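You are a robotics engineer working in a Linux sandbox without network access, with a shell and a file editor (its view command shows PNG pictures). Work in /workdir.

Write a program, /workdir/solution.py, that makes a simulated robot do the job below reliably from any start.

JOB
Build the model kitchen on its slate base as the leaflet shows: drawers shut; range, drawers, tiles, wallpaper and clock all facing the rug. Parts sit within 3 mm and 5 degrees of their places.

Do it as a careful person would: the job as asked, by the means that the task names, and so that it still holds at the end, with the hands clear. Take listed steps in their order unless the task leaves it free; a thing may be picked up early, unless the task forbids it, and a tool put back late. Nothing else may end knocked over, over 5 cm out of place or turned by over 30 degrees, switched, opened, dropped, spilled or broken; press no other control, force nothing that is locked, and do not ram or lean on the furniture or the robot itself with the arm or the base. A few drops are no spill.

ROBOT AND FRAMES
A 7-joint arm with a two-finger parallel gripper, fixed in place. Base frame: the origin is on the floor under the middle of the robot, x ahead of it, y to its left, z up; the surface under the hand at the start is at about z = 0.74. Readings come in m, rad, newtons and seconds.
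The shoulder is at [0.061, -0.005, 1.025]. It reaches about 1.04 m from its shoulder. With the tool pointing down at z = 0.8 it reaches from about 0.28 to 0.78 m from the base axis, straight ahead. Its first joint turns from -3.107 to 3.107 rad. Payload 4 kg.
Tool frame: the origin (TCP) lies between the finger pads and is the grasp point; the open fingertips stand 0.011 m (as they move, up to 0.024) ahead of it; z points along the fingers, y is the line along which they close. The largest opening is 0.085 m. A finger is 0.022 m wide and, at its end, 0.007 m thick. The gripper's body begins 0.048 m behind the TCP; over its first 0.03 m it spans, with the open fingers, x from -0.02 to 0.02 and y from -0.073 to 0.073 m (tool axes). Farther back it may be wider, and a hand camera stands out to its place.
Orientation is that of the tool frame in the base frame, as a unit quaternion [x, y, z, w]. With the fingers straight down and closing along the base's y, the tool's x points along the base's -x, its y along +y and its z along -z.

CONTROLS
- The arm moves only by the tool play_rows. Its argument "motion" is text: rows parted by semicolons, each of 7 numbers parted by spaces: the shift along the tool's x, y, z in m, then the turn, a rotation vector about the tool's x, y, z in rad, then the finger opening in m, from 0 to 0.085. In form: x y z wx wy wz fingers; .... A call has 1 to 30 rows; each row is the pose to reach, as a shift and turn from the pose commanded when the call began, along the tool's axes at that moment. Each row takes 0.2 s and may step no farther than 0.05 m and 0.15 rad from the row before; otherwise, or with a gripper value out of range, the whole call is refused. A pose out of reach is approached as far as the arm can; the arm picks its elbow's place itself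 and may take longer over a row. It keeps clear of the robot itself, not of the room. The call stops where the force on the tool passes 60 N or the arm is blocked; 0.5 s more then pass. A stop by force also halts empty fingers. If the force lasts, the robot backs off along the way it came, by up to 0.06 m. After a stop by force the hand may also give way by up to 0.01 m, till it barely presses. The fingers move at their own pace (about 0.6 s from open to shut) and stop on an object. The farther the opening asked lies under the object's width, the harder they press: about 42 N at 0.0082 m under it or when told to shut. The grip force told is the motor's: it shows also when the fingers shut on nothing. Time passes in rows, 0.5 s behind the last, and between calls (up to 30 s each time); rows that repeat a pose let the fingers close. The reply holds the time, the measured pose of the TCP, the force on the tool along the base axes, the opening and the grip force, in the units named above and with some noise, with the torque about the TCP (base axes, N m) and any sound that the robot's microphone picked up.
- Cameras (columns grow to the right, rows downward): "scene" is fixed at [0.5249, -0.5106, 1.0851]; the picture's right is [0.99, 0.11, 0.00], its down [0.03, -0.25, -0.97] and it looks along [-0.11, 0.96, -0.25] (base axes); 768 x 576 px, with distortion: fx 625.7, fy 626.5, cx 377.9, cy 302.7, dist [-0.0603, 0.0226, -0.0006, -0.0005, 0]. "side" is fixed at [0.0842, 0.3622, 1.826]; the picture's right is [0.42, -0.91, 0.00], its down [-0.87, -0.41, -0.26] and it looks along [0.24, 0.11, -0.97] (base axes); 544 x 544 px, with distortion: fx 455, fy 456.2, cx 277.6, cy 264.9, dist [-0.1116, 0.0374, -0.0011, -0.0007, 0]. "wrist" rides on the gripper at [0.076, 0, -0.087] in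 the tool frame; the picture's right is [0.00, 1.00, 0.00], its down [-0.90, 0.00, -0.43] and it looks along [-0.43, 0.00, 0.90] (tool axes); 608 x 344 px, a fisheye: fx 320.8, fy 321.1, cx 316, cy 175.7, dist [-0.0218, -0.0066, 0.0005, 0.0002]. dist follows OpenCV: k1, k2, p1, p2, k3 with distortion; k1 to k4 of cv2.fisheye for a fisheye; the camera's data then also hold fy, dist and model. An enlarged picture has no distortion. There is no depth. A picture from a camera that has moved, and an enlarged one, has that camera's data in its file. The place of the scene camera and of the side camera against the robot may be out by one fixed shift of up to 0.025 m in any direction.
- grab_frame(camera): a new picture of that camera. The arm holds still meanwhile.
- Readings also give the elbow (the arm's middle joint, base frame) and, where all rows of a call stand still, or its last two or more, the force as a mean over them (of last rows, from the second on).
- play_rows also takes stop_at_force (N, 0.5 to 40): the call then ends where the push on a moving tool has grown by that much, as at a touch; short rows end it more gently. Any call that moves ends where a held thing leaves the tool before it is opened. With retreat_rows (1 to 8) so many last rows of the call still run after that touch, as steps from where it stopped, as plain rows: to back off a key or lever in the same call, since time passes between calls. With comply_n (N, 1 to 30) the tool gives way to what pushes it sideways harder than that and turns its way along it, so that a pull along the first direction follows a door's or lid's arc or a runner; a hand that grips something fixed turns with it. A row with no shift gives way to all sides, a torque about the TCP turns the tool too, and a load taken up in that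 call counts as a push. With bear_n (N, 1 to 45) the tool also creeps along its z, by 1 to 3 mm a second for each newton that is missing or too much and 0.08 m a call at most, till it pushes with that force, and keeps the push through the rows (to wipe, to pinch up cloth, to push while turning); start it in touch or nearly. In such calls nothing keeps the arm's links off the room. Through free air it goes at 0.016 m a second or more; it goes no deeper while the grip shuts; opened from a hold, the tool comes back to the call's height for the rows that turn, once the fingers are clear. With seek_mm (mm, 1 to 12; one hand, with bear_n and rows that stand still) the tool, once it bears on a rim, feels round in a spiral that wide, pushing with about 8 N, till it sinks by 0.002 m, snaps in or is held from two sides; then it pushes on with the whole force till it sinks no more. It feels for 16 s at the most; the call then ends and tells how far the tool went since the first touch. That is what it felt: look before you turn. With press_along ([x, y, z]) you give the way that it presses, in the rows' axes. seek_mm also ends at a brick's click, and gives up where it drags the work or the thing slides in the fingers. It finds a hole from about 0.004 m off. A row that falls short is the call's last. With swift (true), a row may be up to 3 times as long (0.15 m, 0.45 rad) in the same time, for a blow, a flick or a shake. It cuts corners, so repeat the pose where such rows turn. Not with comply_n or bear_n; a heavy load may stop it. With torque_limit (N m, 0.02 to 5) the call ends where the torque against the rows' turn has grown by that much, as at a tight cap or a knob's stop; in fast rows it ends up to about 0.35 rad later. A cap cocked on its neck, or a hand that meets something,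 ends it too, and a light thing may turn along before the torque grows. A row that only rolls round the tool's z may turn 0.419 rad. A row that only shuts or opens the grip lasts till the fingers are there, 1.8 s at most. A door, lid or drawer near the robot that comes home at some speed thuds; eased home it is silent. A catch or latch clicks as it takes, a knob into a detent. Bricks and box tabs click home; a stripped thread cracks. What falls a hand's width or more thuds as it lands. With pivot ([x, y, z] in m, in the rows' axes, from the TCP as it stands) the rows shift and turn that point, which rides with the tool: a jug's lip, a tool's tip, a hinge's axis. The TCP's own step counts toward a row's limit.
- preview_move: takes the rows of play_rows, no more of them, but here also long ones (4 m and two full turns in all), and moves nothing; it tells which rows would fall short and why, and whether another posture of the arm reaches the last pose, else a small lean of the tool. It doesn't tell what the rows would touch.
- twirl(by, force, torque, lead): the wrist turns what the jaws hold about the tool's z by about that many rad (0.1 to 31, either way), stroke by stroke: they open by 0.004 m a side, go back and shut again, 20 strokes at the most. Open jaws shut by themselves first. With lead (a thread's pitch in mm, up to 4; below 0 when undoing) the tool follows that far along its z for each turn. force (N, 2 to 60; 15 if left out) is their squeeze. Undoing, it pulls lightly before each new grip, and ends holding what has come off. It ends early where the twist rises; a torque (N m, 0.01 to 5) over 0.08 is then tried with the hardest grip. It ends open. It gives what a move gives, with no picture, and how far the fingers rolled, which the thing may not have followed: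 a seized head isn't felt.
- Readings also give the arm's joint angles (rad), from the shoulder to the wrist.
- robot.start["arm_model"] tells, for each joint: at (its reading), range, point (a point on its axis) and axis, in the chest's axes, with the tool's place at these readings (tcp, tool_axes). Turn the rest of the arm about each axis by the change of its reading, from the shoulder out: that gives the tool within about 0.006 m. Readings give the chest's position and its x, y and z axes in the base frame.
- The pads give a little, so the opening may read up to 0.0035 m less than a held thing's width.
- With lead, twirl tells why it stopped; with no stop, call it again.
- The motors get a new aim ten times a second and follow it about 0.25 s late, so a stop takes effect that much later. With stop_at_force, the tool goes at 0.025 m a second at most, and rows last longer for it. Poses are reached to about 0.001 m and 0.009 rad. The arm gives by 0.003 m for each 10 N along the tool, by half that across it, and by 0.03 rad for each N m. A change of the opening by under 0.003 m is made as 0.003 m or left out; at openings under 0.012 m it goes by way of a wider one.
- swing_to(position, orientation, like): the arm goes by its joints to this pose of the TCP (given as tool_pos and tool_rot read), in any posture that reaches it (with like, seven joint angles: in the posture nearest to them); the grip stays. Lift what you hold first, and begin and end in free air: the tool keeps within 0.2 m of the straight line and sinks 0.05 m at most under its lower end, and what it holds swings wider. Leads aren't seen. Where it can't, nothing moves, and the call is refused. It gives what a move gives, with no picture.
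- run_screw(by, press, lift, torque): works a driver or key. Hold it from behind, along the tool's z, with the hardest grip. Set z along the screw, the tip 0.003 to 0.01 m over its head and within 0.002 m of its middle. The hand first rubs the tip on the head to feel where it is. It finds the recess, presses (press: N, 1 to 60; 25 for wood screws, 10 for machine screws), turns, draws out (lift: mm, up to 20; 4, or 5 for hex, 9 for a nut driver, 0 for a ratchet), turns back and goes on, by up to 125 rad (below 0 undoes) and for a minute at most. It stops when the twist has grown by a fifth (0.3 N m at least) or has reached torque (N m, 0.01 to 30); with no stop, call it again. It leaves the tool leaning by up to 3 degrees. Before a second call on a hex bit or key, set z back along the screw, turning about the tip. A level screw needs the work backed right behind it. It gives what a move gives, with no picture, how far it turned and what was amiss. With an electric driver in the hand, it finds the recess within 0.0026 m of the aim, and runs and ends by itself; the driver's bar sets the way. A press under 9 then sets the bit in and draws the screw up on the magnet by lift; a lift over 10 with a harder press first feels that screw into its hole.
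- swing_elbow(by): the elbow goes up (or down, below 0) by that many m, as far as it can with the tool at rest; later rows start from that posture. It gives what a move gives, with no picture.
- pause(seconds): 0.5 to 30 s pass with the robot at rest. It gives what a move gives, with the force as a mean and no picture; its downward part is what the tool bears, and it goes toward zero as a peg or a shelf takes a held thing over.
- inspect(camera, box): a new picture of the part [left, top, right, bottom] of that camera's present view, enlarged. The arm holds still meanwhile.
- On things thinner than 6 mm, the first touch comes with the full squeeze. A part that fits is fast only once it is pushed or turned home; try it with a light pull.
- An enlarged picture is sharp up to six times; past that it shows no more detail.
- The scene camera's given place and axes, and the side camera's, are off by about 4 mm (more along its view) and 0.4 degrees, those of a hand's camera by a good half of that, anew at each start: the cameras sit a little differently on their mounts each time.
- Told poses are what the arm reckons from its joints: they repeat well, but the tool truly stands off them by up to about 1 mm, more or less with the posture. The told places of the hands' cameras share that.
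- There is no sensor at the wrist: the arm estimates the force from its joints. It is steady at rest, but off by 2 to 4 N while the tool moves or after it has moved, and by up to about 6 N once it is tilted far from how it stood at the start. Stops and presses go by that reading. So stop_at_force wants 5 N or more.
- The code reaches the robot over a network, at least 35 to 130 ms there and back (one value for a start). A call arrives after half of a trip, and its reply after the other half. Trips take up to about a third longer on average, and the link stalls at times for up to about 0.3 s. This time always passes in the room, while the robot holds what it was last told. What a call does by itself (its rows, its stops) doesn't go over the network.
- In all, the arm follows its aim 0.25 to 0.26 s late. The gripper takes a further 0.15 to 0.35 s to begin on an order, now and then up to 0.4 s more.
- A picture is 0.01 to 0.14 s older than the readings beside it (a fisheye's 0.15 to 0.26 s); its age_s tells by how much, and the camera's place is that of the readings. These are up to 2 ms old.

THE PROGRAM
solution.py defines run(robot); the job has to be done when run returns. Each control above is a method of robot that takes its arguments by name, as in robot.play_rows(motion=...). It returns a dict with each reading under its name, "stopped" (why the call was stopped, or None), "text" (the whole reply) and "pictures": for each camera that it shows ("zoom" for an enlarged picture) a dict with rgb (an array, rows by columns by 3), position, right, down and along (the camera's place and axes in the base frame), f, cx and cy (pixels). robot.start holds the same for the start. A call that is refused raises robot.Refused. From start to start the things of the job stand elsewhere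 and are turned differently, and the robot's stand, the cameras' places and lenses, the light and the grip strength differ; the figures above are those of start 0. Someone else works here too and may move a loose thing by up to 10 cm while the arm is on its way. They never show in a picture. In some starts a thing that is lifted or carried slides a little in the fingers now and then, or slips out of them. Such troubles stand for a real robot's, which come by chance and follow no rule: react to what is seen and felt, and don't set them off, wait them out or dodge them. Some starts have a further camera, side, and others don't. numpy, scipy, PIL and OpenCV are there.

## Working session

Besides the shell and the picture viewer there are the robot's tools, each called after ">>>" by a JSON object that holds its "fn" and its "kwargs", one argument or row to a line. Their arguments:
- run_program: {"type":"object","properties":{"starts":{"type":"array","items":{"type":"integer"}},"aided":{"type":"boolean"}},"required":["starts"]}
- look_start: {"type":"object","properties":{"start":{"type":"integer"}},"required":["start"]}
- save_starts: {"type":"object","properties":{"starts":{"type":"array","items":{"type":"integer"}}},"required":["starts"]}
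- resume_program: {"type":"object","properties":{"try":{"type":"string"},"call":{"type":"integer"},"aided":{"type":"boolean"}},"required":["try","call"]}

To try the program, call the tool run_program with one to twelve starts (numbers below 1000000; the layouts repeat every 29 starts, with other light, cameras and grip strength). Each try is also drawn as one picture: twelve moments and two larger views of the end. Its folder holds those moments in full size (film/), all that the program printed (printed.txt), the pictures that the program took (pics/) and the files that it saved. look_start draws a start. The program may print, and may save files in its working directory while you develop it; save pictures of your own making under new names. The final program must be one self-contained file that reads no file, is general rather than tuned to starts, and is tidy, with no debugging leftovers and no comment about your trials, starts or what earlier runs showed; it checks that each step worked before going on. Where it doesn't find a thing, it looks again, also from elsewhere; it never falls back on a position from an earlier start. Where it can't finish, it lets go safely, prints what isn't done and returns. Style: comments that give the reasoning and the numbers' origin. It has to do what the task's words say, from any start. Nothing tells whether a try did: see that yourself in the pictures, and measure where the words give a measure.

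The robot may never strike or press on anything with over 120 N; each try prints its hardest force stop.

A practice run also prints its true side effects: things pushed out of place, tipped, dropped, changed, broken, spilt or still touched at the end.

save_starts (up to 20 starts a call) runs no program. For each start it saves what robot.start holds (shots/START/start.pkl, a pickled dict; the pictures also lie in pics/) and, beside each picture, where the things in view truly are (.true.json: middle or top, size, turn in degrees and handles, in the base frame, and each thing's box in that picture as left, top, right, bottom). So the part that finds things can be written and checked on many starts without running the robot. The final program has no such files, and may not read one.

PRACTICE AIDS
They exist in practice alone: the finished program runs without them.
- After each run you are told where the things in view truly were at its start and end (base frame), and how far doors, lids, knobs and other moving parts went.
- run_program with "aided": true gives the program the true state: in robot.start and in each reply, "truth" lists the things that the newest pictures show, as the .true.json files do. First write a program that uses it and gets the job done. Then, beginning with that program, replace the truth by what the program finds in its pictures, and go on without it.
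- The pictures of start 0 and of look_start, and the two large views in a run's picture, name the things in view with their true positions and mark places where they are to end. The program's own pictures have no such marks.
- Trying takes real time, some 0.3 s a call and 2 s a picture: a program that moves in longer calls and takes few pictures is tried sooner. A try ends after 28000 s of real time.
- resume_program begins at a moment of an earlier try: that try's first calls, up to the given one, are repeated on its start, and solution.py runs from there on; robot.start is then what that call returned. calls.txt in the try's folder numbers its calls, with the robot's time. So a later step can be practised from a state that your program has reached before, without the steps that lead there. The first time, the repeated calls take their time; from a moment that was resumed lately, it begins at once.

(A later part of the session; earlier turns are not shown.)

```bash
cd /workdir; cat src/0_head.txt src/a_geom.py src/b_arm.py
```

```text
"""Builds the model kitchen on its slate base, in the order of its leaflet.

All seeing is done with the wrist camera: shapes of the parts are fitted to the edges in enlarged
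pictures. The base's printed pattern calibrates that camera to about 0.3 mm, which the pegs and
slots need. Each part is measured before it is taken, in the fingers, and after it is set in; one
that has been moved, or has slipped out, is searched for and taken anew. At the end the whole
model is measured again.
"""
import collections
import copy
import functools
import itertools
from typing import NamedTuple

import cv2
import numpy as np
from scipy import fft
from scipy.optimize import least_squares
from scipy.spatial import ConvexHull, cKDTree
from scipy.spatial.transform import Rotation

MM = 0.001
DEG = np.pi / 180
EX, EY, EZ = np.eye(3)


# ---------------------------------------------------------------- poses (4 x 4 matrices)

def unit(v):
    return v / np.maximum(np.linalg.norm(v, axis=-1, keepdims=True), 1e-12)


def turn(w):
    return cv2.Rodrigues(np.asarray(w, float))[0]


def turn_of(R):
    return Rotation.from_matrix(R[:3, :3]).as_rotvec()


def pose(p=(0, 0, 0), R=None):
    T = np.eye(4)
    T[:3, 3] = p
    if R is not None:
        T[:3, :3] = R
    return T


def flat(x, y, z, yaw=0.0):
    return pose((x, y, z), turn(EZ * yaw))


def spin(w):
    return pose(R=turn(w))


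def inv(T):
    return pose(-T[:3, 3] @ T[:3, :3], T[:3, :3].T)


def apply(T, X):
    return np.asarray(X) @ T[:3, :3].T + T[:3, 3]


def moved(T, d):
    return pose(T[:3, 3] + d, T[:3, :3])


def yaw_of(T):
    return np.arctan2(T[1, 0], T[0, 0])


def wrap(a):
    return (a + np.pi) % (2 * np.pi) - np.pi


def between(A, B, s):
    return pose(A[:3, 3] + s * (B[:3, 3] - A[:3, 3]), A[:3, :3] @ turn(s * turn_of(inv(A) @ B)))


def about(X, w):
    """A turn about that point."""
    return pose(X, turn(w)) @ pose(-np.asarray(X))


def apart(A, B):
    """Distance and angle between two poses."""
    return np.linalg.norm(A[:3, 3] - B[:3, 3]), np.linalg.norm(turn_of(inv(A) @ B))


# ---------------------------------------------------------------- shapes (given in mm)

def box(x0, x1, y0, y1, z0, z1):
    return np.array(list(itertools.product((x0, x1), (y0, y1), (z0, z1))), float)


def lathe(profile, x=0.0, y=0.0, sides=36):
    """Corners of a convex round body with the given (radius, height) profile."""
    a = (np.arange(sides) + 0.5) * 2 * np.pi / sides
    return np.vstack([np.c_[x + r * np.cos(a), y + r * np.sin(a), np.full(sides, z)] for r, z in profile])


class Shape:
    """A rigid thing as a union of convex solids, with points spaced along all its edges.

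    `paint` lists strokes (from, to, normal) of patterns on a face; each is brighter on its left.
    `vague` solids stand for parts without a clear outline: they take up room and hide, no more.
    """

    def __init__(self, solids, paint=(), step=2.0, vague=()):
        sharp, solids = len(solids), [*solids, *vague]
        self.solids = [corners * MM for corners in solids]
        self.corners = np.vstack(self.solids)
        self.planes, edges = [], []
        for number, corners in enumerate(solids):
            hull = ConvexHull(corners * MM)
            self.planes.append(np.unique(hull.equations.round(7), axis=0))
            for i, (tri, others) in enumerate(zip(hull.simplices, hull.neighbors)):
                for k, j in enumerate(others):
                    n1, n2 = hull.equations[i, :3], hull.equations[j, :3]
                    if i < j and n1 @ n2 < 0.9999:
                        edges.append((*np.delete(hull.points[tri], k, 0), n1, n2, np.zeros(3), number))
        for a, b, n in paint:
            a, b, n = np.array(a) * MM, np.array(b) * MM, np.array(n, float)
            edges.append((a, b, n, n, unit(np.cross(n, b - a)), -1))
        rows, owner = [], []
        for a, b, n1, n2, bright, number in edges:
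            count = int(np.ceil(np.linalg.norm(b - a) / (step * MM) - 0.01))
            for s in (np.arange(count) + 0.5) / count:
                rows.append([a + s * (b - a), (b - a) / count, n1, n2, bright])
                owner.append(number)
        p, span, n1, n2, bright = np.array(rows).transpose(1, 0, 2)
        # An edge that lies flush against another solid of the same thing does not show.
        e = 0.05 * MM
        out1, out2 = unit(n1 - n2 * np.sum(n1 * n2, 1)[:, None]), unit(n2 - n1 * np.sum(n1 * n2, 1)[:, None])
        keep = np.ones(len(p), bool)
        for number, h in enumerate(self.planes):
            for probe in (p + e * (out1 - n2), p + e * (out2 - n1)):
                keep &= ((probe @ h[:, :3].T + h[:, 3]).max(1) > 0) | np.isin(owner, (number, -1))
        self.p, self.span, self.n1, self.n2, self.bright = p[keep], span[keep], n1[keep], n2[keep], bright[keep]
        self.sharp = np.array(owner)[keep] < sharp
        self.crease = (np.sum(self.n1 * self.n2, 1) < np.cos(40 * DEG)) | self.bright.any(1)
        self.all_planes, self.first_plane = np.vstack(self.planes), np.cumsum([0] + [len(h) for h in self.planes[:-1]])
        self.lo, self.hi = self.corners.min(0), self.corners.max(0)
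        self.middle, self.radius = (self.lo + self.hi) / 2, np.linalg.norm(self.hi - self.lo) / 2

    def weighted(self, counts):
        """A copy in which each edge point counts that many times in a fit."""
        twin = copy.copy(self)
        for name in ("p", "span", "n1", "n2", "bright", "sharp", "crease"):
            setattr(twin, name, np.repeat(getattr(self, name), counts, axis=0))
        return twin

    def distance(self, X):
        """Lower bound of the distance from the points to the shape; negative inside."""
        heights = X @ self.all_planes[:, :3].T + self.all_planes[:, 3]
        return np.maximum.reduceat(heights, self.first_plane, axis=1).min(1)

    def hides(self, X, eye, grow=-0.04 * MM):
        """Which of the points have this shape between them and the eye."""
        hidden = np.zeros(len(X), bool)
        sight = unit(X - eye)
        near = np.flatnonzero(np.linalg.norm(np.cross(sight, self.middle - eye), axis=1) < self.radius + abs(grow))
        for h in self.planes if len(near) else ():
            at_point = X[near] @ h[:, :3].T + h[:, 3] - grow
            rate = h[:, :3] @ eye + h[:, 3] - grow - at_point
            s = -at_point / np.where(np.abs(rate) < 1e-12, 1e-12, rate)
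            enter = np.where(rate < 0, s, 0).max(1).clip(0)
            leave = np.where(rate >= 0, s, 1).min(1)
            hidden[near[enter < leave]] = True
        return hidden


def transformed(shape, T):
    return Shape([apply(T, solid) / MM for solid in shape.solids], step=4)


def gap(a, A, b, B, limit):
    """The gap between shape a at pose A and shape b at pose B, or `limit` if it is wider."""
    D = inv(B) @ A
    corners = apply(D, a.corners)
    if (corners.min(0) > b.hi + limit).any() or (corners.max(0) < b.lo - limit).any():
        return limit
    for shape, X in ((b, apply(D, a.p)), (a, apply(inv(D), b.p))):
        X = X[((X > shape.lo - abs(limit)) & (X < shape.hi + abs(limit))).all(1)]
        if len(X):
            limit = min(limit, shape.distance(X).min())
    return limit


# ---------------------------------------------------------------- the arm and its hand

TABLE = 0.740
# Link lengths as robot.start["arm_model"] gives them: upper arm, forearm, wrist to TCP.
SHOULDER = np.array([0.06, 0.0, 1.0247])
UPPER_ARM, FOREARM, HAND = 0.4208, 0.3143, 0.3095
REACH = 0.722  # of the wrist; leaves the elbow bent by 20 degrees, clear of the stretched posture
WIDE_OPEN = 0.085
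DOWN = np.diag([1.0, -1.0, -1.0])  # fingers straight down, camera towards +x
CAMERA = pose((0.076, 0, -0.087), turn(EY * -0.4444) @ turn(EZ * np.pi / 2))  # in the tool frame


def joints(T):
    """Joint angles for a tool pose with the elbow at its highest; None where the arm cannot go."""
    w = T[:3, 3] - HAND * T[:3, 2] - SHOULDER
    d = np.linalg.norm(w)
    if d > REACH or np.hypot(w[0], w[1]) < 0.23 or d < 0.27:
        return None
    q1 = np.arctan2(w[1], w[0])
    q4 = np.arccos((d * d - UPPER_ARM ** 2 - FOREARM ** 2) / (2 * UPPER_ARM * FOREARM))
    q2 = np.arccos(w[2] / d) - np.arctan2(FOREARM * np.sin(q4), UPPER_ARM + FOREARM * np.cos(q4))
    W = (turn(EZ * q1) @ turn(EY * (q2 + q4))).T @ T[:3, :3]
    q5, q6, q7 = -np.arctan2(W[1, 2], W[0, 2]), np.arccos(np.clip(W[2, 2], -1, 1)), -np.arctan2(-W[2, 1], W[2, 0])
    # Joint 6 ends at 2.04 and joint 7 at 3.05. The shoulder would flip over near q2 = 0, and the wrist
    # where the hand does not bend down from the forearm.
    if q2 < 0.05 or q6 * np.cos(q5) < 0.3 or q6 > 1.97 or abs(q7) > 2.95:
        return None
    return np.array([q1, q2, 0.0, q4, q5, q6, q7])


def fingertip(opening):
    """How far the fingertips stand ahead of the TCP: they swing on links 57 mm long."""
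    return 0.0243 - 0.965 * (0.0569 - np.sqrt(0.05715 ** 2 - (opening / 2 - 0.005) ** 2))


def prism(x, outline):
    """A (y, z) outline drawn out from -x to x."""
    return np.array([(s * x, y, z) for s in (1, -1) for y, z in outline], float)


@functools.lru_cache(None)
def hand_shape(millimetres):
    """Fingers, linkage, body, camera and last arm link at that opening, as measured in pictures."""
    y, tip = millimetres / 2, fingertip(millimetres * MM) / MM
    crank_y, crank_z = np.interp(millimetres, (0, 30, 85), (62, 67, 70)), -np.interp(millimetres, (0, 30, 85), (63, 70, 90))
    finger = [prism(11, [(y, tip), (y + 7, tip), (y + 7, tip - 37.5), (y, tip - 37.5)]),
              prism(7.5, [(y + 7, tip - 6), (y + 13.5, tip - 7), (y + 17, tip - 38), (y + 7, tip - 38)]),
              prism(14, [(y + 5, tip - 38), (y + 14, tip - 33), (y + 31, tip - 41), (crank_y, crank_z),
                         (crank_y, crank_z - 14), (35, -105), (10, -60)]),
              prism(19.5, [(y + 3, tip - 49), (y + 16, tip - 46), (28, -75), (6, -62)])]
    body = [box(-20, 20, -36, 36, -100, -48), lathe([(39, -150), (39, -92)], sides=10),
            lathe([(47, -370), (47, -150)], sides=10), box(-55, -30, -18, 18, -120, -80),
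            box(32, 77, -43, 43, -162, -137)]
    camera = box(35, 98, -18, 18, -120, -80)
    seen = finger + [f * [1, -1, 1] for f in finger] + body[:1]
    return Shape(seen + body[1:] + [camera], step=5), Shape(seen, step=50)


def hand(opening):
    return hand_shape(round(opening / MM))[0]


class Arm:
    """The robot's calls in terms of tool poses in the base frame."""

    def __init__(self, robot):
        self.robot, self.lens = robot, robot.start["pictures"]["wrist"]
        self.mount = np.eye(4)  # where the wrist camera truly sits, against its told place
        self.offset = np.zeros(3)  # of the camera's told place against the tool's; up to 1 mm
        self.tag = ""  # DEV
        self.note(robot.start)
        self.aim, self.grip, self.stop = self.tool, WIDE_OPEN, None

    def note(self, reply):
        self.reply, self.opening = reply, reply["opening"]
        self.tool = pose(reply["tool_pos"] + self.offset, Rotation.from_quat(reply["tool_rot"]).as_matrix())
        self.force = np.array(reply.get("mean force", reply["wrist_force"]))
        for key in set(reply) - KNOWN:  # DEV
            log("  REPLY", key, reply[key])  # DEV

    def pause(self, seconds=0.5):
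        self.note(self.robot.pause(seconds=seconds))

    def follow(self, poses, stride=0.035, pressing=False, **options):
        """Goes through the poses in straight lines; tells whether it got to the end.

        Rows count from the commanded pose, so that is tracked here; only after a stop, or where
        the arm fell short, is it taken anew from the readings. A pressing arm gives like a
        spring and is meant to stay behind its aim.
        """
        rows, last = [], self.aim
        for T in poses:
            far, angle = apart(last, T)
            count = int(max(1, np.ceil(far / stride), np.ceil(angle / 0.12)))
            rows += [between(last, T, (k + 1) / count) for k in range(count)]
            last = T
        # 16 rows keep a call's turn under 2 rad, where rotation vectors still step evenly.
        for first in range(0, len(rows), 16):
            steps = [inv(self.aim) @ T for T in rows[first:first + 16]]
            motion = ";".join(" ".join(f"{v:.6f}" for v in (*D[:3, 3], *turn_of(D), self.grip)) for D in steps)
            self.note(self.robot.play_rows(motion=motion, **options))
            end = self.aim @ steps[-1]
            self.aim, self.stop = pose(end[:3, 3], turn(turn_of(end))), self.reply["stopped"]
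            if self.stop or not (pressing or self.arrived()):
                log("  short", self.stop, np.round(apart(self.tool, self.aim), 4), self.force)  # DEV
                self.pause()
                if self.stop or not self.arrived():
                    self.aim, self.stop = self.tool, self.stop or "short of its aim"
                    return False
        return True

    def arrived(self):
        far, angle = apart(self.tool, self.aim)
        return far < 4 * MM and angle < 0.03

        self.grip = float(np.clip(opening, 0, WIDE_OPEN))
        self.note(self.robot.play_rows(motion=f"0 0 0 0 0 0 {self.grip:.4f}"))

    def pixel(self, X):
        """Where points show in the fisheye picture."""
        Y = apply(inv(self.tool @ CAMERA), X)
        r = np.maximum(np.hypot(Y[..., 0], Y[..., 1]), 1e-9)
        angle = np.arctan2(r, Y[..., 2])
        return (self.lens["f"] * angle / r)[..., None] * Y[..., :2] + [self.lens["cx"], self.lens["cy"]]

    def picture(self, X=None, half=1.0):
        """An enlarged picture of what lies within `half` (m) of the point X, or of the middle."""
        self.pause()  # the picture is 0.2 s old, and the arm takes a while over its last millimetre
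        size = np.array(self.lens["rgb"].shape[1::-1])
        middle, span = size / 2, size[1] / 2
        if X is not None:
            far = np.linalg.norm(X - apply(self.tool, CAMERA[:3, 3]))
            span = np.clip(self.lens["f"] * np.arctan(half / far), size[1] / 10, span)
            middle = np.clip(self.pixel(X), span, size - span)
        reply = self.robot.inspect(camera="wrist", box=[int(round(v)) for v in (*(middle - span), *(middle + span))])
        view = View(reply["pictures"]["zoom"], self.mount, self.opening)
        SAVED.append(dict(tag=self.tag, pic=view.picture, opening=self.opening))  # DEV
        # Poses are counted as the camera's places are, so that what is seen can be aimed at.
        shift = view.tool[:3, 3] - self.tool[:3, 3]
        self.offset, self.aim, self.tool = self.offset + shift, moved(self.aim, shift), view.tool
        return view


def polar(T):
    """A tool pose as bearing, radius, height, lean (two numbers) and roll, seen from the shoulder."""
    x, y, _ = T[:3, 3] - SHOULDER
    bearing = np.arctan2(y, x)
    R = turn(EZ * -bearing) @ T[:3, :3]
    lean = unit(np.cross(-EZ, R[:, 2])) * np.arccos(np.clip(-R[2, 2], -1, 1))
    return np.array([bearing, np.hypot(x, y), T[2, 3], lean[0], lean[1], yaw_of(turn(-lean) @ R)])


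def from_polar(c):
    R = turn(EZ * c[0]) @ turn([c[3], c[4], 0]) @ turn(EZ * c[5]) @ DOWN
    return pose((SHOULDER[0] + c[1] * np.cos(c[0]), SHOULDER[1] + c[1] * np.sin(c[0]), c[2]), R)
```

```bash
cd /workdir; cat src/c_view.py src/d_parts.py
```

```text
# ---------------------------------------------------------------- pictures and model fits

class View:
    """An enlarged (hence undistorted) picture of the wrist camera."""

    def __init__(self, picture, mount, opening):
        self.told = pose(picture["position"], np.array([picture[k] for k in ("right", "down", "along")]).T)
        self.told[:3, :3] = turn(turn_of(self.told))
        self.mount, self.opening, self.tool = mount, opening, self.told @ inv(CAMERA)
        self.blockers = [(hand_shape(round(opening / MM))[1], self.tool)]
        self.f, self.centre = picture["f"], np.array([picture["cx"], picture["cy"]])
        self.rgb = picture["rgb"]
        self.picture = picture  # DEV
        self.size = np.array(self.rgb.shape[1::-1])
        # Logarithms make an edge's strength independent of the light; the two colour
        # differences count double as shadows hardly show in them.
        r, g, b = cv2.split(np.log(cv2.GaussianBlur(self.rgb.astype(np.float32), (0, 0), 0.7) + 12))
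        self.tones = cv2.merge([(r + g + b) / 3, 1.5 * (r - g), 1.0 * (g - b)])
        self.fields = {}

    @property
    def camera(self):
        return self.told @ self.mount

    @property
    def eye(self):
        return self.camera[:3, 3]

    def project(self, X):
        Y = apply(inv(self.camera), X)
        return self.f * Y[..., :2] / np.maximum(Y[..., 2:], 1e-3) + self.centre

    def rays(self, u):
        u = np.atleast_2d(u)
        return np.c_[(u - self.centre) / self.f, np.ones(len(u))] @ self.camera[:3, :3].T

    def sample(self, image, u):
        u = u.astype(np.float32).reshape(len(u), -1, 2)
        return cv2.remap(image, u, None, cv2.INTER_LINEAR, borderMode=cv2.BORDER_REPLICATE)

    def field(self, blur):
        """Edge directions of the picture, smoothed over about `blur` pixels."""
        blur = 2.0 ** np.clip(np.round(np.log2(blur)), 0, 3)
        if blur not in self.fields:
            self.fields[blur] = edge_field(self.tones, blur)
        return self.fields[blur]

    def uncovered(self, others=()):
        """A picture that is 1 wherever neither the hand nor one of the other things shows."""
        mask = np.zeros(self.size[::-1], np.float32)
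        mask[3:-3, 3:-3] = 1
        for shape, T in (*self.blockers, *others):
            for solid in shape.solids:
                u = np.clip(self.project(apply(T, solid)), -1e5, 1e5).astype(np.int32)
                cv2.fillConvexPoly(mask, cv2.convexHull(u), 0)
        return cv2.erode(mask, np.ones((7, 7)))

    def shows(self, X, others=(), border=4):
        """Which points lie in the picture with none of the other things in front."""
        u = self.project(X)
        ok = ((u > border) & (u < self.size - border)).all(1)
        for shape, T in self.before(X[ok], others) if ok.any() else ():
            back = inv(T)
            ok[ok] = ~shape.hides(apply(back, X[ok]), apply(back, self.eye), 0.3 * MM)
        return ok

    def before(self, X, others):
        """Those of the hand and the other things that come near the lines of sight to the points."""
        bodies, middle, eye = [*self.blockers, *others], X.mean(0), self.eye
        centres = np.array([apply(T, shape.middle) for shape, T in bodies]).reshape(-1, 3)
        s = np.clip((centres - eye) @ (middle - eye) / np.sum((middle - eye) ** 2), 0, 1)
        off = np.linalg.norm(eye + s[:, None] * (middle - eye) - centres, axis=1) - np.linalg.norm(X - middle, axis=1).max()
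        return [body for body, d in zip(bodies, off) if d < body[0].radius]

    def outline(self, shape, T, others=()):
        """Indices of the shape's edge points that should show as edges."""
        eye = apply(inv(T), self.eye)
        sight = unit(eye - shape.p)
        a, b = np.sum(shape.n1 * sight, 1), np.sum(shape.n2 * sight, 1)
        i = np.flatnonzero(shape.sharp & (((a > 0) != (b > 0)) | (shape.crease & (a > 0.03) & (b > 0.03))))
        i = i[self.shows(apply(T, shape.p[i]), others)]
        return i[~shape.hides(shape.p[i], eye)]

    def match(self, shape, T, reach, others=()):
        """Searches the picture within `reach` (m) across each model edge.

        Returns per edge point: its index, its place, the direction in which a shift of it shows,
        the offset (m) of the picture's edge along that, a weight, and its length in the picture (m).
        """
        i = self.outline(shape, T, others)
        if not len(i):
            return i, np.zeros((0, 3)), np.zeros((0, 3)), np.zeros(0), np.zeros(0), np.zeros(0)
        X, span = apply(T, shape.p[i]), shape.span[i] @ T[:3, :3].T
        normal = np.cross(span, unit(X - self.eye))
        length, normal = np.linalg.norm(normal, axis=1), unit(normal)
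        u = self.project(X)
        along = self.project(X + span / 2) - self.project(X - span / 2)
        across = unit(along[:, ::-1] * [1, -1])
        scale = np.sum((self.project(X + MM * normal) - u) * across, 1) / MM
        across, scale = across * np.sign(scale)[:, None], np.maximum(np.abs(scale), 1)
        n = int(np.clip(reach * np.median(scale), 2, 60)) + 2
        steps = np.arange(-n - 0.5, n + 1)
        line = u[:, None] + steps[:, None] * across[:, None]
        slope = np.diff(sum(self.sample(self.tones, line + s * along[:, None]) for s in (-0.4, -0.2, 0, 0.2, 0.4)) / 5, axis=1)
        strength = np.linalg.norm(slope, axis=2)
        side = np.sign(np.sum((shape.bright[i] @ T[:3, :3].T) * normal, 1))
        strength[side[:, None] * slope[..., 0] < 0] *= 0.1
        mid, offsets = strength[:, 1:-1], np.arange(-n + 1, n)
        peaks = (mid >= strength[:, :-2]) & (mid > strength[:, 2:])
        clarity = mid ** 2 / (mid ** 2 + EDGE_CONTRAST ** 2)
        k = np.argmax(peaks * clarity * mid ** 0.3 * np.exp(-(offsets / n) ** 2), 1)
        rows = np.arange(len(i))
        left, top, right = (strength[rows, k + d] for d in range(3))
        shift = offsets[k] + 0.5 * (left - right) / np.minimum(left - 2 * top + right, -1e-9)
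        found = peaks[rows, k]
        return i, X, normal, np.where(found, shift, n) / scale, found * clarity[rows, k] ** 2, length


EDGE_CONTRAST = 0.015  # step in log tone per pixel at which an edge stands out from the grain
LAYER = 4 * MM  # between a chart's layers; half of it shifts an edge by 1 mm in a slanting view


def tukey(residual, limit):
    return np.clip(1 - (residual / limit) ** 2, 0, 1) ** 2


def edge_field(tones, blur, floor=1.0):
    """Cosine and sine of twice the angle of the edge normal, fading to 0 where nothing stands out.

    Doubling the angle makes it the same for dark-on-light and light-on-dark.
    """
    smooth = cv2.GaussianBlur(tones, (0, 0), blur / 2)
    gx, gy = (cv2.Sobel(smooth, -1, *d, scale=1 / 8) for d in ((1, 0), (0, 1)))
    xx, yy, xy = (cv2.transform(v, np.ones((1, 3))) for v in (gx * gx, gy * gy, gx * gy))
    energy = xx + yy + (floor * EDGE_CONTRAST / np.sqrt(blur)) ** 2
    return cv2.GaussianBlur(cv2.merge([(xx - yy) / energy, 2 * xy / energy]), (0, 0), blur * 0.6)


def spaced(half, step):
    n = int(np.ceil(half / step))
    return np.linspace(-half, half, 2 * n + 1)


def search(shape, poses, shifts, views, step, others=()):
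    """Score of every pose under every shift, by how well the model's edges lie on the pictures'."""
    scores = np.zeros((len(poses), len(shifts)))
    for k, T in enumerate(poses):
        total = 0
        for view in views:
            i = view.outline(shape, T, others)
            i = i[::1 + len(i) // 160]
            if len(i) < 3:
                continue
            X, span = apply(T, shape.p[i]), shape.span[i] @ T[:3, :3].T
            along = view.project(X + span / 2) - view.project(X - span / 2)
            length, (dx, dy) = np.linalg.norm(along, axis=1), unit(along).T
            field = view.field(0.8 * step * view.f / np.linalg.norm(T[:3, 3] - view.eye))
            seen = view.sample(field, view.project(X[:, None] + shifts))
            scores[k] += (length * (dy * dy - dx * dx)) @ seen[..., 0] - (length * 2 * dx * dy) @ seen[..., 1]
            total += length.sum()
        scores[k] /= max(total, 1e-9)
    return scores


class Fit(NamedTuple):
    T: np.ndarray
    share: float  # of the model's edges that were found in the pictures
    length: float  # of the model's edges

    @property
    def evidence(self):
        """Edges found, less what chance would give; unlike the share it grows with the detail explained."""
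        return self.length * (self.share - 0.4)


def refine(shape, T, views, reaches, slack, others=(), riders=()):
    """Fits the pose to the pictures' edges, searching within each of `reaches` (mm) in turn.

    `slack` gives how far the pose may be expected to lie from T: three shifts and three turns in
    T's own axes, 0 for those that are known. `riders` are further shapes, with their poses in T's frame.
    """
    start, slack = T, np.maximum(slack, 1e-7)
    for reach in np.multiply(reaches, MM):
        parts = [(shape, T)] + [(rider, T @ D) for rider, D in riders]
        found = [view.match(*part, reach, [*others, *parts[:k], *parts[k + 1:]]) for k, part in enumerate(parts) for view in views]
        if sum(len(f[0]) for f in found) < 6:
            return Fit(T, 0.0, 0.0)
        X, normal, offset, weight, length = (np.concatenate([f[k] for f in found]) for k in range(1, 6))
        J = np.c_[normal @ T[:3, :3], np.cross(X - T[:3, 3], normal) @ T[:3, :3]]
        gone = np.r_[apply(inv(start), T[:3, 3]), turn_of(inv(start) @ T)]
        x = np.zeros(6)
        for limit in np.linspace(1.3, 0.6, 5) * reach:
            # Every 10 mm of edge counts as one measurement that is good to a quarter of the reach.
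            w = weight * tukey(offset - J @ x, limit) * length / (10 * MM) / (reach / 4) ** 2
            x = np.linalg.solve(J.T @ (J * w[:, None]) + np.diag(slack ** -2), J.T @ (w * offset) - gone / slack ** 2)
        T = T @ pose(x[:3], turn(x[3:]))
        share = np.sum(length * np.sqrt(weight) * tukey(offset - J @ x, reach)) / length.sum()
    return Fit(T, share, length.sum())


class Chart:
    """A stretch of a level surface as the views show it, laid out in square cells like a map.

    An edge is sharp only in the layer at its own height; in the others the views disagree on it.
    """

    def __init__(self, views, corner, size, others=(), cell=1.5 * MM):
        self.views, self.corner, self.cell, self.layers = views, corner, cell, {}
        self.size = np.array(size)
        j, i = np.meshgrid(*(np.arange(fft.next_fast_len(int(s / cell))) for s in size))
        self.X = apply(corner, np.stack([j, i, 0 * i], -1) * cell)
        self.masks = [view.uncovered(others) for view in views]
        self.tones, count = np.zeros(self.X.shape, np.float32), np.zeros((*i.shape, 1))
        for tones, mask in self.flattened(2 * LAYER):
            self.tones += tones * mask[..., None]
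            count += mask[..., None]
        self.tones /= np.maximum(count, 1)
        self.seen = count[..., 0] > 0

    def flattened(self, height):
        """Each view's tones in the plane at that height over the surface, and where it sees that plane."""
        corners = self.X[(0, 0, 1), (0, 1, 0)] + EZ * height
        for view, uncovered in zip(self.views, self.masks):
            origin, along, across = apply(inv(view.camera), corners)
            K = np.array([[view.f, 0, view.centre[0]], [0, view.f, view.centre[1]], [0, 0, 1]])
            H = K @ np.c_[along - origin, across - origin, origin]
            shrink = np.clip(self.cell * view.f / abs(view.eye[2] - corners[0, 2]), 1, 8)
            tones, mask = (cv2.warpPerspective(image, H, self.X.shape[1::-1], flags=cv2.INTER_LINEAR | cv2.WARP_INVERSE_MAP)
                           for image in (cv2.GaussianBlur(view.tones, (0, 0), 0.3 * shrink), uncovered))
            yield tones, (mask > 0.99) & ((self.X + EZ * height - view.eye) @ view.camera[:3, 2] > 0)

    def layer(self, height):
        """The spectrum of the edge directions at that height."""
        if height not in self.layers:
            edges, count = np.zeros((*self.X.shape[:2], 2), np.float32), np.zeros(self.X.shape[:2])
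            for tones, mask in self.flattened(height):
                x, y, w, h = cv2.boundingRect(mask.astype(np.uint8))
                if w * h:
                    part = slice(y, y + h), slice(x, x + w)
                    edges[part] += edge_field(tones[part], 1.0, 1.6) * mask[part][..., None]
                    count += mask
            self.layers[height] = fft.fft2(((edges @ [1, 1j]) / np.maximum(count, 1)).astype(np.complex64))
        return self.layers[height]

    def covers(self, X, beyond=0.0):
        Y = apply(inv(self.corner), X)[..., :2]
        return ((Y > -beyond) & (Y < self.size + beyond)).all()

    def candidates(self, shape, rest, sweep, handicap):
        """Scores and places of a shape that rests like that, turned by up to `sweep`; the best first."""
        p, span, up = apply(rest, shape.p), shape.span @ rest[:3, :3].T, rest[2, :3]
        i = ((shape.n1 @ up > 0.01) != (shape.n2 @ up > 0.01)) | (shape.bright.any(1) & (shape.n1 @ up > 0.3))
        i &= shape.sharp & ~shape.hides(shape.p, 10 * up) & (np.hypot(span[:, 0], span[:, 1]) > 0.1 * MM)
        p, span, level = p[i, :2] @ [1, 1j] / self.cell, span[i, :2] @ [1, 1j], np.round(p[i, 2] / LAYER)
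        levels = [k for k in np.unique(level) if np.abs(span[level == k]).sum() > 0.12 * np.abs(span).sum()] or [np.median(level)]
        weights = -span ** 2 / np.abs(span) / np.abs(span[np.isin(level, levels)]).sum()  # the normal's angle, doubled
        best, best_yaw = np.full(self.X.shape[:2], -1.0), np.zeros(self.X.shape[:2])
        for yaw in np.arange(0, sweep + 1e-9, np.clip(1.4 / np.abs(p).max(), 1.5 * DEG, 10 * DEG)):
            spun, spectrum = np.exp(1j * (yaw - yaw_of(self.corner))), 0
            for k in levels:
                template, at = np.zeros(best.shape, np.complex64), np.round(p[level == k] * spun)
                np.add.at(template, (at.imag.astype(int) % len(best), at.real.astype(int) % best.shape[1]), weights[level == k] * spun ** 2)
                spectrum = spectrum + self.layer(k * LAYER) * fft.fft2(template).conj()
            score = fft.ifft2(spectrum).real
            best_yaw[score > best] = yaw
            best = np.maximum(best, score)
        apart_cells = 2 * int(15 * MM / self.cell) + 1
        rank = best - handicap
        i, j = np.nonzero((rank == cv2.dilate(rank, np.ones((apart_cells, apart_cells)))) & (best > 0.25))
        order = np.argsort(-rank[i, j])[:200]
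        return [(best[k], flat(*self.X[k], best_yaw[k])) for k in zip(i[order], j[order])]


def calibrate(shape, T, views):
    """Finds how the wrist camera truly sits on its mount, from views of a thing of known height.

    Each view is fitted on its own first, since the mount can be off by 6 mm. Returns the mount,
    the thing's pose and how many views agreed.
    """
    seen = []
    for view in views:
        if len(view.outline(shape, T)) < 0.3 * len(shape.p):
            continue
        shifts = np.array([(x, y, 0) for x in spaced(0.016, 0.002) for y in spaced(0.016, 0.002)])
        poses = [moved(T, EZ * z) for z in (-0.007, 0, 0.007)]
        scores = search(shape, poses, shifts, [view], 0.002)
        k, j = np.unravel_index(scores.argmax(), scores.shape)
        fit, share, _ = refine(shape, moved(poses[k], shifts[j]), [view], (5, 4, 3, 2, 1.5, 1, 1), (0.01,) * 3 + (0.02,) * 3)
        points = shape.p[view.outline(shape, fit)]
        if share > 0.45 and len(points) > 100:
            points = points[::len(points) // 20]
            seen.append((view.told, points, unit(apply(inv(view.camera) @ fit, points))))

    def misses(x):
        out = []
        for told, points, sight in seen:
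            Y = apply(inv(told @ pose(x[:3], turn(x[3:6]))) @ flat(*x[6:8], T[2, 3], x[8]), points)
            out.append(np.cross(Y, sight) / MM)
        return out

    def residuals(x):
        # The mount is good to a few mm and tenths of a degree.
        return np.concatenate([m.ravel() for m in misses(x)] + [x[:3] / 0.01, x[3:6] / 0.01])

    x = least_squares(residuals, [0, 0, 0, 0, 0, 0, *T[:2, 3], yaw_of(T)], loss="soft_l1", f_scale=0.3, x_scale=MM).x
    return pose(x[:3], turn(x[3:6])), flat(*x[6:8], T[2, 3], x[8]), sum(np.abs(m).mean() < 0.4 for m in misses(x))


# ---------------------------------------------------------------- the kit, as measured in pictures
# Each part has its origin under its middle, x along its width and its front towards -y.

def band(x0, x1, y0, y1, bright=True):
    """The long edges of a stripe painted on the plane z = 0."""
    corners = [(x0, y0, 0), (x1, y0, 0), (x1, y1, 0), (x0, y1, 0)][::1 if bright else -1]
    return [(a, b, EZ) for a, b in zip(corners, corners[1:] + corners[:1]) if np.abs(np.subtract(a, b)).max() > 3]


def ring(x, y, r, bright):
    a = np.linspace(0, 2 * np.pi, 33)[::1 if bright else -1]
    corners = np.c_[x + r * np.cos(a), y + r * np.sin(a), 0 * a]
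    return [(p, q, EZ) for p, q in zip(corners, corners[1:])]


def hole(x, r):
    """The dark mouth of a hole in the underside."""
    return [(p, q, -EZ) for p, q, _ in ring(x, 0, r, True)]


def peg(x, y, z, height, radius):
    return lathe([(radius, z), (radius, z + height - 2.5), (0.72 * radius, z + height)], x, y, 12)


BASE_HEIGHT = 22 * MM
PEG_ROW, TILE_SLOT, WALL_SLOT = 13.2, 43.55, 63.5


def base_shape():
    """The base, with its origin on top: two slots, the joints of the slates and the rug's rings."""
    paint = band(-125.6, 125.6, WALL_SLOT - 3.8, WALL_SLOT + 3.8, False) + band(-95.7, 95.7, TILE_SLOT - 3.25, TILE_SLOT + 3.25, False)
    for y, x0, x1 in ((24.6, -130, 130), (-8.4, -130, 130), (-41.4, -130, -15), (-41.4, 48, 130)):
        paint += band(x0, x1, y - 0.74, y + 0.74)
    for first, y0, y1 in ((-83.2, 27, 34), (-110, -6, 22), (-83.2, -39, -10), (-110, -72, -44)):
        for x in np.arange(first, 130, 50.93):
            if y0 > -10 or not -15 < x < 48:
                paint += band(x - 0.74, x + 0.74, y0, y1)
    for k in range(7):
        paint += ring(16, -44.7, 26.5 - 3 * k, k % 2 == 0)
    pegs = [peg(s * x, PEG_ROW, 0, 7, r) for x, r in ((40.4, 4.2), (81, 3.2), (113, 3.2)) for s in (1, -1)]
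    return Shape([box(-134.8, 134.8, -74.4, 74.4, -BASE_HEIGHT / MM, 0)] + pegs, paint, 4)


def carcass_shape():
    sides = [box(-29, -25.5, -23.5, 23.5, 0, 68.6), box(25.5, 29, -23.5, 23.5, 0, 68.6), box(-25.5, 25.5, 20.5, 23.5, 0, 68.6)]
    boards = [box(-25.5, 25.5, -23.5, 20.5, *z) for z in ((0, 9.1), (26.1, 28.6), (45.6, 48.1), (65.1, 68.6))]
    return Shape(sides + boards + [peg(x, -2.3, 68.6, 4.4, 3) for x in (-16, 16)])


def drawer_shape():
    return Shape([box(-27.3, 27.3, -23.5, -19.5, 0, 17.2), box(-24.6, -21.6, -19.5, 23.5, 0, 15.7), box(21.6, 24.6, -19.5, 23.5, 0, 15.7),
                  box(-21.6, 21.6, 20.5, 23.5, 0, 15.7), box(-21.6, 21.6, -19.5, 20.5, 0, 2)])


def range_shape():
    """A block with three pegs on top; five bright handles stand off its front."""
    front = pose((0, -25.2, 0), turn(EX * np.pi / 2))
    handles = [band(x - 4.6, x + 4.6, z - 1.2, z + 1.2) for x, z in ((-51.7, 50), (35.8, 50), (-51.7, 22.3), (-2.8, 22.3), (35.8, 22.3))]
    return Shape([box(-66.2, 66.2, -23.8, 25.5, 0, 71.3)] + [peg(x, 0.2, 71.3, 5.5, 3) for x in (-42, 6.2, 45.2)],
                 [(*apply(front, (a, b)), -EY) for a, b, _ in sum(handles, [])], 3)


def mantel_shape():
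    return Shape([box(-101, 101, -9.9, 9.9, 14, 17.3), box(-99, 99, -7.5, 7.5, 0, 14), box(55.2, 65.2, -2.3, 2.3, 17.3, 22.2),
                  peg(-64.9, 0, 17.3, 5.4, 2.7), peg(-19.7, 0, 17.3, 5.4, 2.7)], step=3)


def clock_shape():
    """A drum on a foot; only the front has the dark dial."""
    a = np.arange(25) * np.pi / 12
    dial = np.c_[12 * np.cos(a), np.full(25, -6), 20.9 - 12 * np.sin(a)]
    drum = lathe([(14.1, -5.9), (14.1, 5.9)])[:, [0, 2, 1]] + [0, 0, 20.9]
    return Shape([drum, box(-10.9, 10.9, -6.85, 6.85, 0, 8.2)], [(p, q, -EY) for p, q in zip(dial, dial[1:])])


def leaflet_shape():
    """An A3 sheet with a printed frame, leaning back over its foot plate; the origin is under its lower edge."""
    sheet = pose((0, 0, 5), turn(EX * 60 * DEG))
    frame = band(-201.5, -200.5, 7, 250, False) + band(200.5, 201.5, 7, 250, False) + band(-201, 201, 6.8, 7.8, False)
    return Shape([apply(sheet, box(-210, 210, 0, 300, -3, 0)), box(-203, 203, 10, 192, 0, 4)],
                 [(*apply(sheet, (a, b)), sheet[:3, 2]) for a, b, _ in frame], 8)


class Kind:
    """A sort of thing: its shape, its tones against the table's, and how often it looks the same in a turn."""

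    def __init__(self, name, shape, colours=(0, 0, 0), turns=1):
        self.name, self.shape, self.colours, self.turns = name, shape, np.atleast_2d(colours), turns
        self.upright = flat(0, 0, -shape.lo[2])

    def marks(self):
        """The edges that tell its front from its back: those that a half turn does not bring onto others."""
        p = self.shape.p
        return self.shape.weighted(1 * ((cKDTree(p * [-1, -1, 1]).query(p)[0] > 2.6 * MM) | self.shape.bright.any(1)))

    def rests(self):
        """The ways in which it can lie on a level surface, from upright to upside down."""
        faces, middle, poses = ConvexHull(self.shape.corners).equations, self.shape.middle, [self.upright]
        for down in {ROUND: (EY,), 2: (EY, EX), 1: (EY, -EY, EX, -EX)}[self.turns] + (EZ,):
            # It lies on the face of its hull that is under its middle.
            *normal, offset = min(faces[faces[:, :3] @ down > 0.1], key=lambda f: -(f[:3] @ middle + f[3]) / (f[:3] @ down))
            R = Rotation.align_vectors([-EZ, np.cross(down, EZ) + EX * down[2]], [normal, np.cross(down, EZ) + EX * down[2]], [1e3, 1])[0].as_matrix()
            poses.append(pose(-(R @ middle) * [1, 1, 0] - EZ * offset, R))
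        return poses


ROUND = 0
BASE = Kind("base", base_shape(), (-0.3, 0, -0.05))
CARCASS = Kind("carcass", carcass_shape(), (-0.14, 0.28, 0.31))
DRAWER = Kind("drawer", drawer_shape(), (-0.22, 0.15, 0.11))
WORKTOP = Kind("worktop", Shape([box(-28.9, 28.9, -25.4, 25.4, 0, 7.6)], hole(-16, 3.5) + hole(16, 3.5)), (-0.67, -0.03, -0.09), 2)
RANGE = Kind("range", range_shape(), [(-0.66, -0.08, -0.1), (-0.9, -0.6, -0.15)])
SCONES = Kind("scone board", Shape([lathe([(17, 0), (17, 9.5)])], hole(0, 3.7), vague=[lathe([(13.5, 9.5), (12.5, 18)], sides=12)]), (-0.3, 0.29, 0.26), ROUND)
LID = Kind("hotplate lid", Shape([lathe([(15, 0), (15, 4)]), lathe([(15.5, 4), (15.5, 9.1), (12, 10), (7, 10.7), (1, 11)])], hole(0, 3.7)),
           (0, 0.02, 0.04), ROUND)
TILES = Kind("tile panel", Shape([box(-95, 95, -3, 3, 0, 130)], step=4))
MANTEL = Kind("mantel", mantel_shape(), (-0.12, 0.22, 0.3))
PLANT = Kind("plant", Shape([lathe([(7.9, 0), (9.5, 15.8)])], hole(0, 3.3), vague=[lathe([(5, 15.8), (9, 26), (4, 35)], sides=12)]),
             [(-0.7, -0.1, 0.06), (-0.4, 0.65, 0.13), (-0.8, -0.45, 0.16)], ROUND)
VASE = Kind("vase", Shape([lathe([(6.9, 0), (9.4, 5), (9.1, 12.3), (3.55, 18.3)]), lathe([(3.55, 18.3), (3.55, 21)])], hole(0, 3.3)),
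            (-0.35, -0.6, -0.23), ROUND)
CLOCK = Kind("clock", clock_shape(), (-0.14, 0.23, 0.38))
WALL = Kind("wallpaper wall", Shape([box(-124.5, 124.5, -3.5, 3.5, 0, 196)], step=4))
RACK = Kind("rack", Shape([box(-90, 90, *y, 0, 23.5) for y in ((-19, -4), (4, 38), (46, 61))], step=4))
# The two panels stand in the rack's slots, whose floors are 5 mm up; the wall leans back a little.
IN_RACK = {TILES: flat(0, 0, 5 * MM), WALL: pose((0, 42 * MM, 5 * MM), turn(EX * -1.5 * DEG))}
FULL_RACK = Kind("full rack", Shape([solid / MM for solid in RACK.shape.solids]
                                    + [apply(T, kind.shape.corners) / MM for kind, T in IN_RACK.items()], step=6), (-0.2, 0, 0))
LEAFLET = Kind("leaflet", leaflet_shape(), (0.1, -0.02, -0.05))
STAND = Kind("scene camera", Shape([box(-80, 80, -80, 80, -350, 80)], step=20))  # with room to spare
# The spares of another job lie beside the kit; the nuts look much like the lids.
NUT = Kind("nut", Shape([lathe([(12.4, 0), (12.4, 8), (10.7, 14), (6.2, 18.5), (1, 20)])]), (0.05, 0.02, 0.03), ROUND)
HINGE = Kind("hinge", Shape([box(-12, 12, -62, 62, 0, 10), box(-17, 17, 56, 80, 0, 30)], step=4), (-0.65, -0.29, -0.08))

# Large things first: what is found is ruled out as a place for the smaller ones.
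STOCK = {RANGE: 1, CARCASS: 2, MANTEL: 1, DRAWER: 6, WORKTOP: 2, HINGE: 2, SCONES: 1, VASE: 1, PLANT: 1, CLOCK: 1, LID: 2, NUT: 4}

# Where the pads may pinch: the closing axis and the block between them (mm). The first is the best;
# the last ones are for parts that are hard to reach or have fallen over.
PINCHES = {
    CARCASS: [(EX, box(-29, 29, -8, 8, 46, 66)), (EY, box(-8, 8, -23.5, 23.5, 45, 68)), (EX, box(-29, 29, -8, 8, 60, 68)),
              (EY, box(-8, 8, -23.5, 23.5, 61, 68)), (EX, box(-29, 29, -8, 8, 8, 28)), (EY, box(-8, 8, -23.5, 23.5, 2, 28))],
    DRAWER: [(EX, box(-27.3, 27.3, -23.5, -19.5, 2, 16)), (EY, box(-8, 8, -23.5, 23.5, 2, 15)), (EX, box(-24.6, 24.6, -4, 12, 2, 15))],
    WORKTOP: [(EX, box(-28.9, 28.9, -8, 8, 2, 7.6)), (EY, box(-8, 8, -25.4, 25.4, 2, 7.6))],
    RANGE: [(EY, box(x - 8, x + 8, -25.2, 25.5, *z)) for z in ((48, 70), (62, 70), (8, 30)) for x in (0, -35, 35)]
           + [(EZ, box(x - 8, x + 8, -15, 15, 0, 71.3)) for x in (-18, 26)],
    SCONES: [(EX, box(-17, 17, -3, 3, 2, 9.5))],
    LID: [(EX, box(-15.5, 15.5, -3, 3, 3, 9))],
    MANTEL: [(EY, box(x - 8, x + 8, -9.9, 9.9, 5, 17.3)) for x in (0, -40, 40, -80, 80)] + [(EZ, box(2, 18, -7, 7, 0, 17.3))],
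    PLANT: [(EX, box(-9.5, 9.5, -3, 3, 10, 15.8))],  # a cone creeps up the pads, so it starts near their tips
    VASE: [(EX, box(-9.4, 9.4, -3, 3, 4, 12))],
    CLOCK: [(EY, box(-8, 8, -6.85, 6.85, 2, 8.2)), (EX, box(-14.1, 14.1, -5, 5, 17, 25))],
}
```

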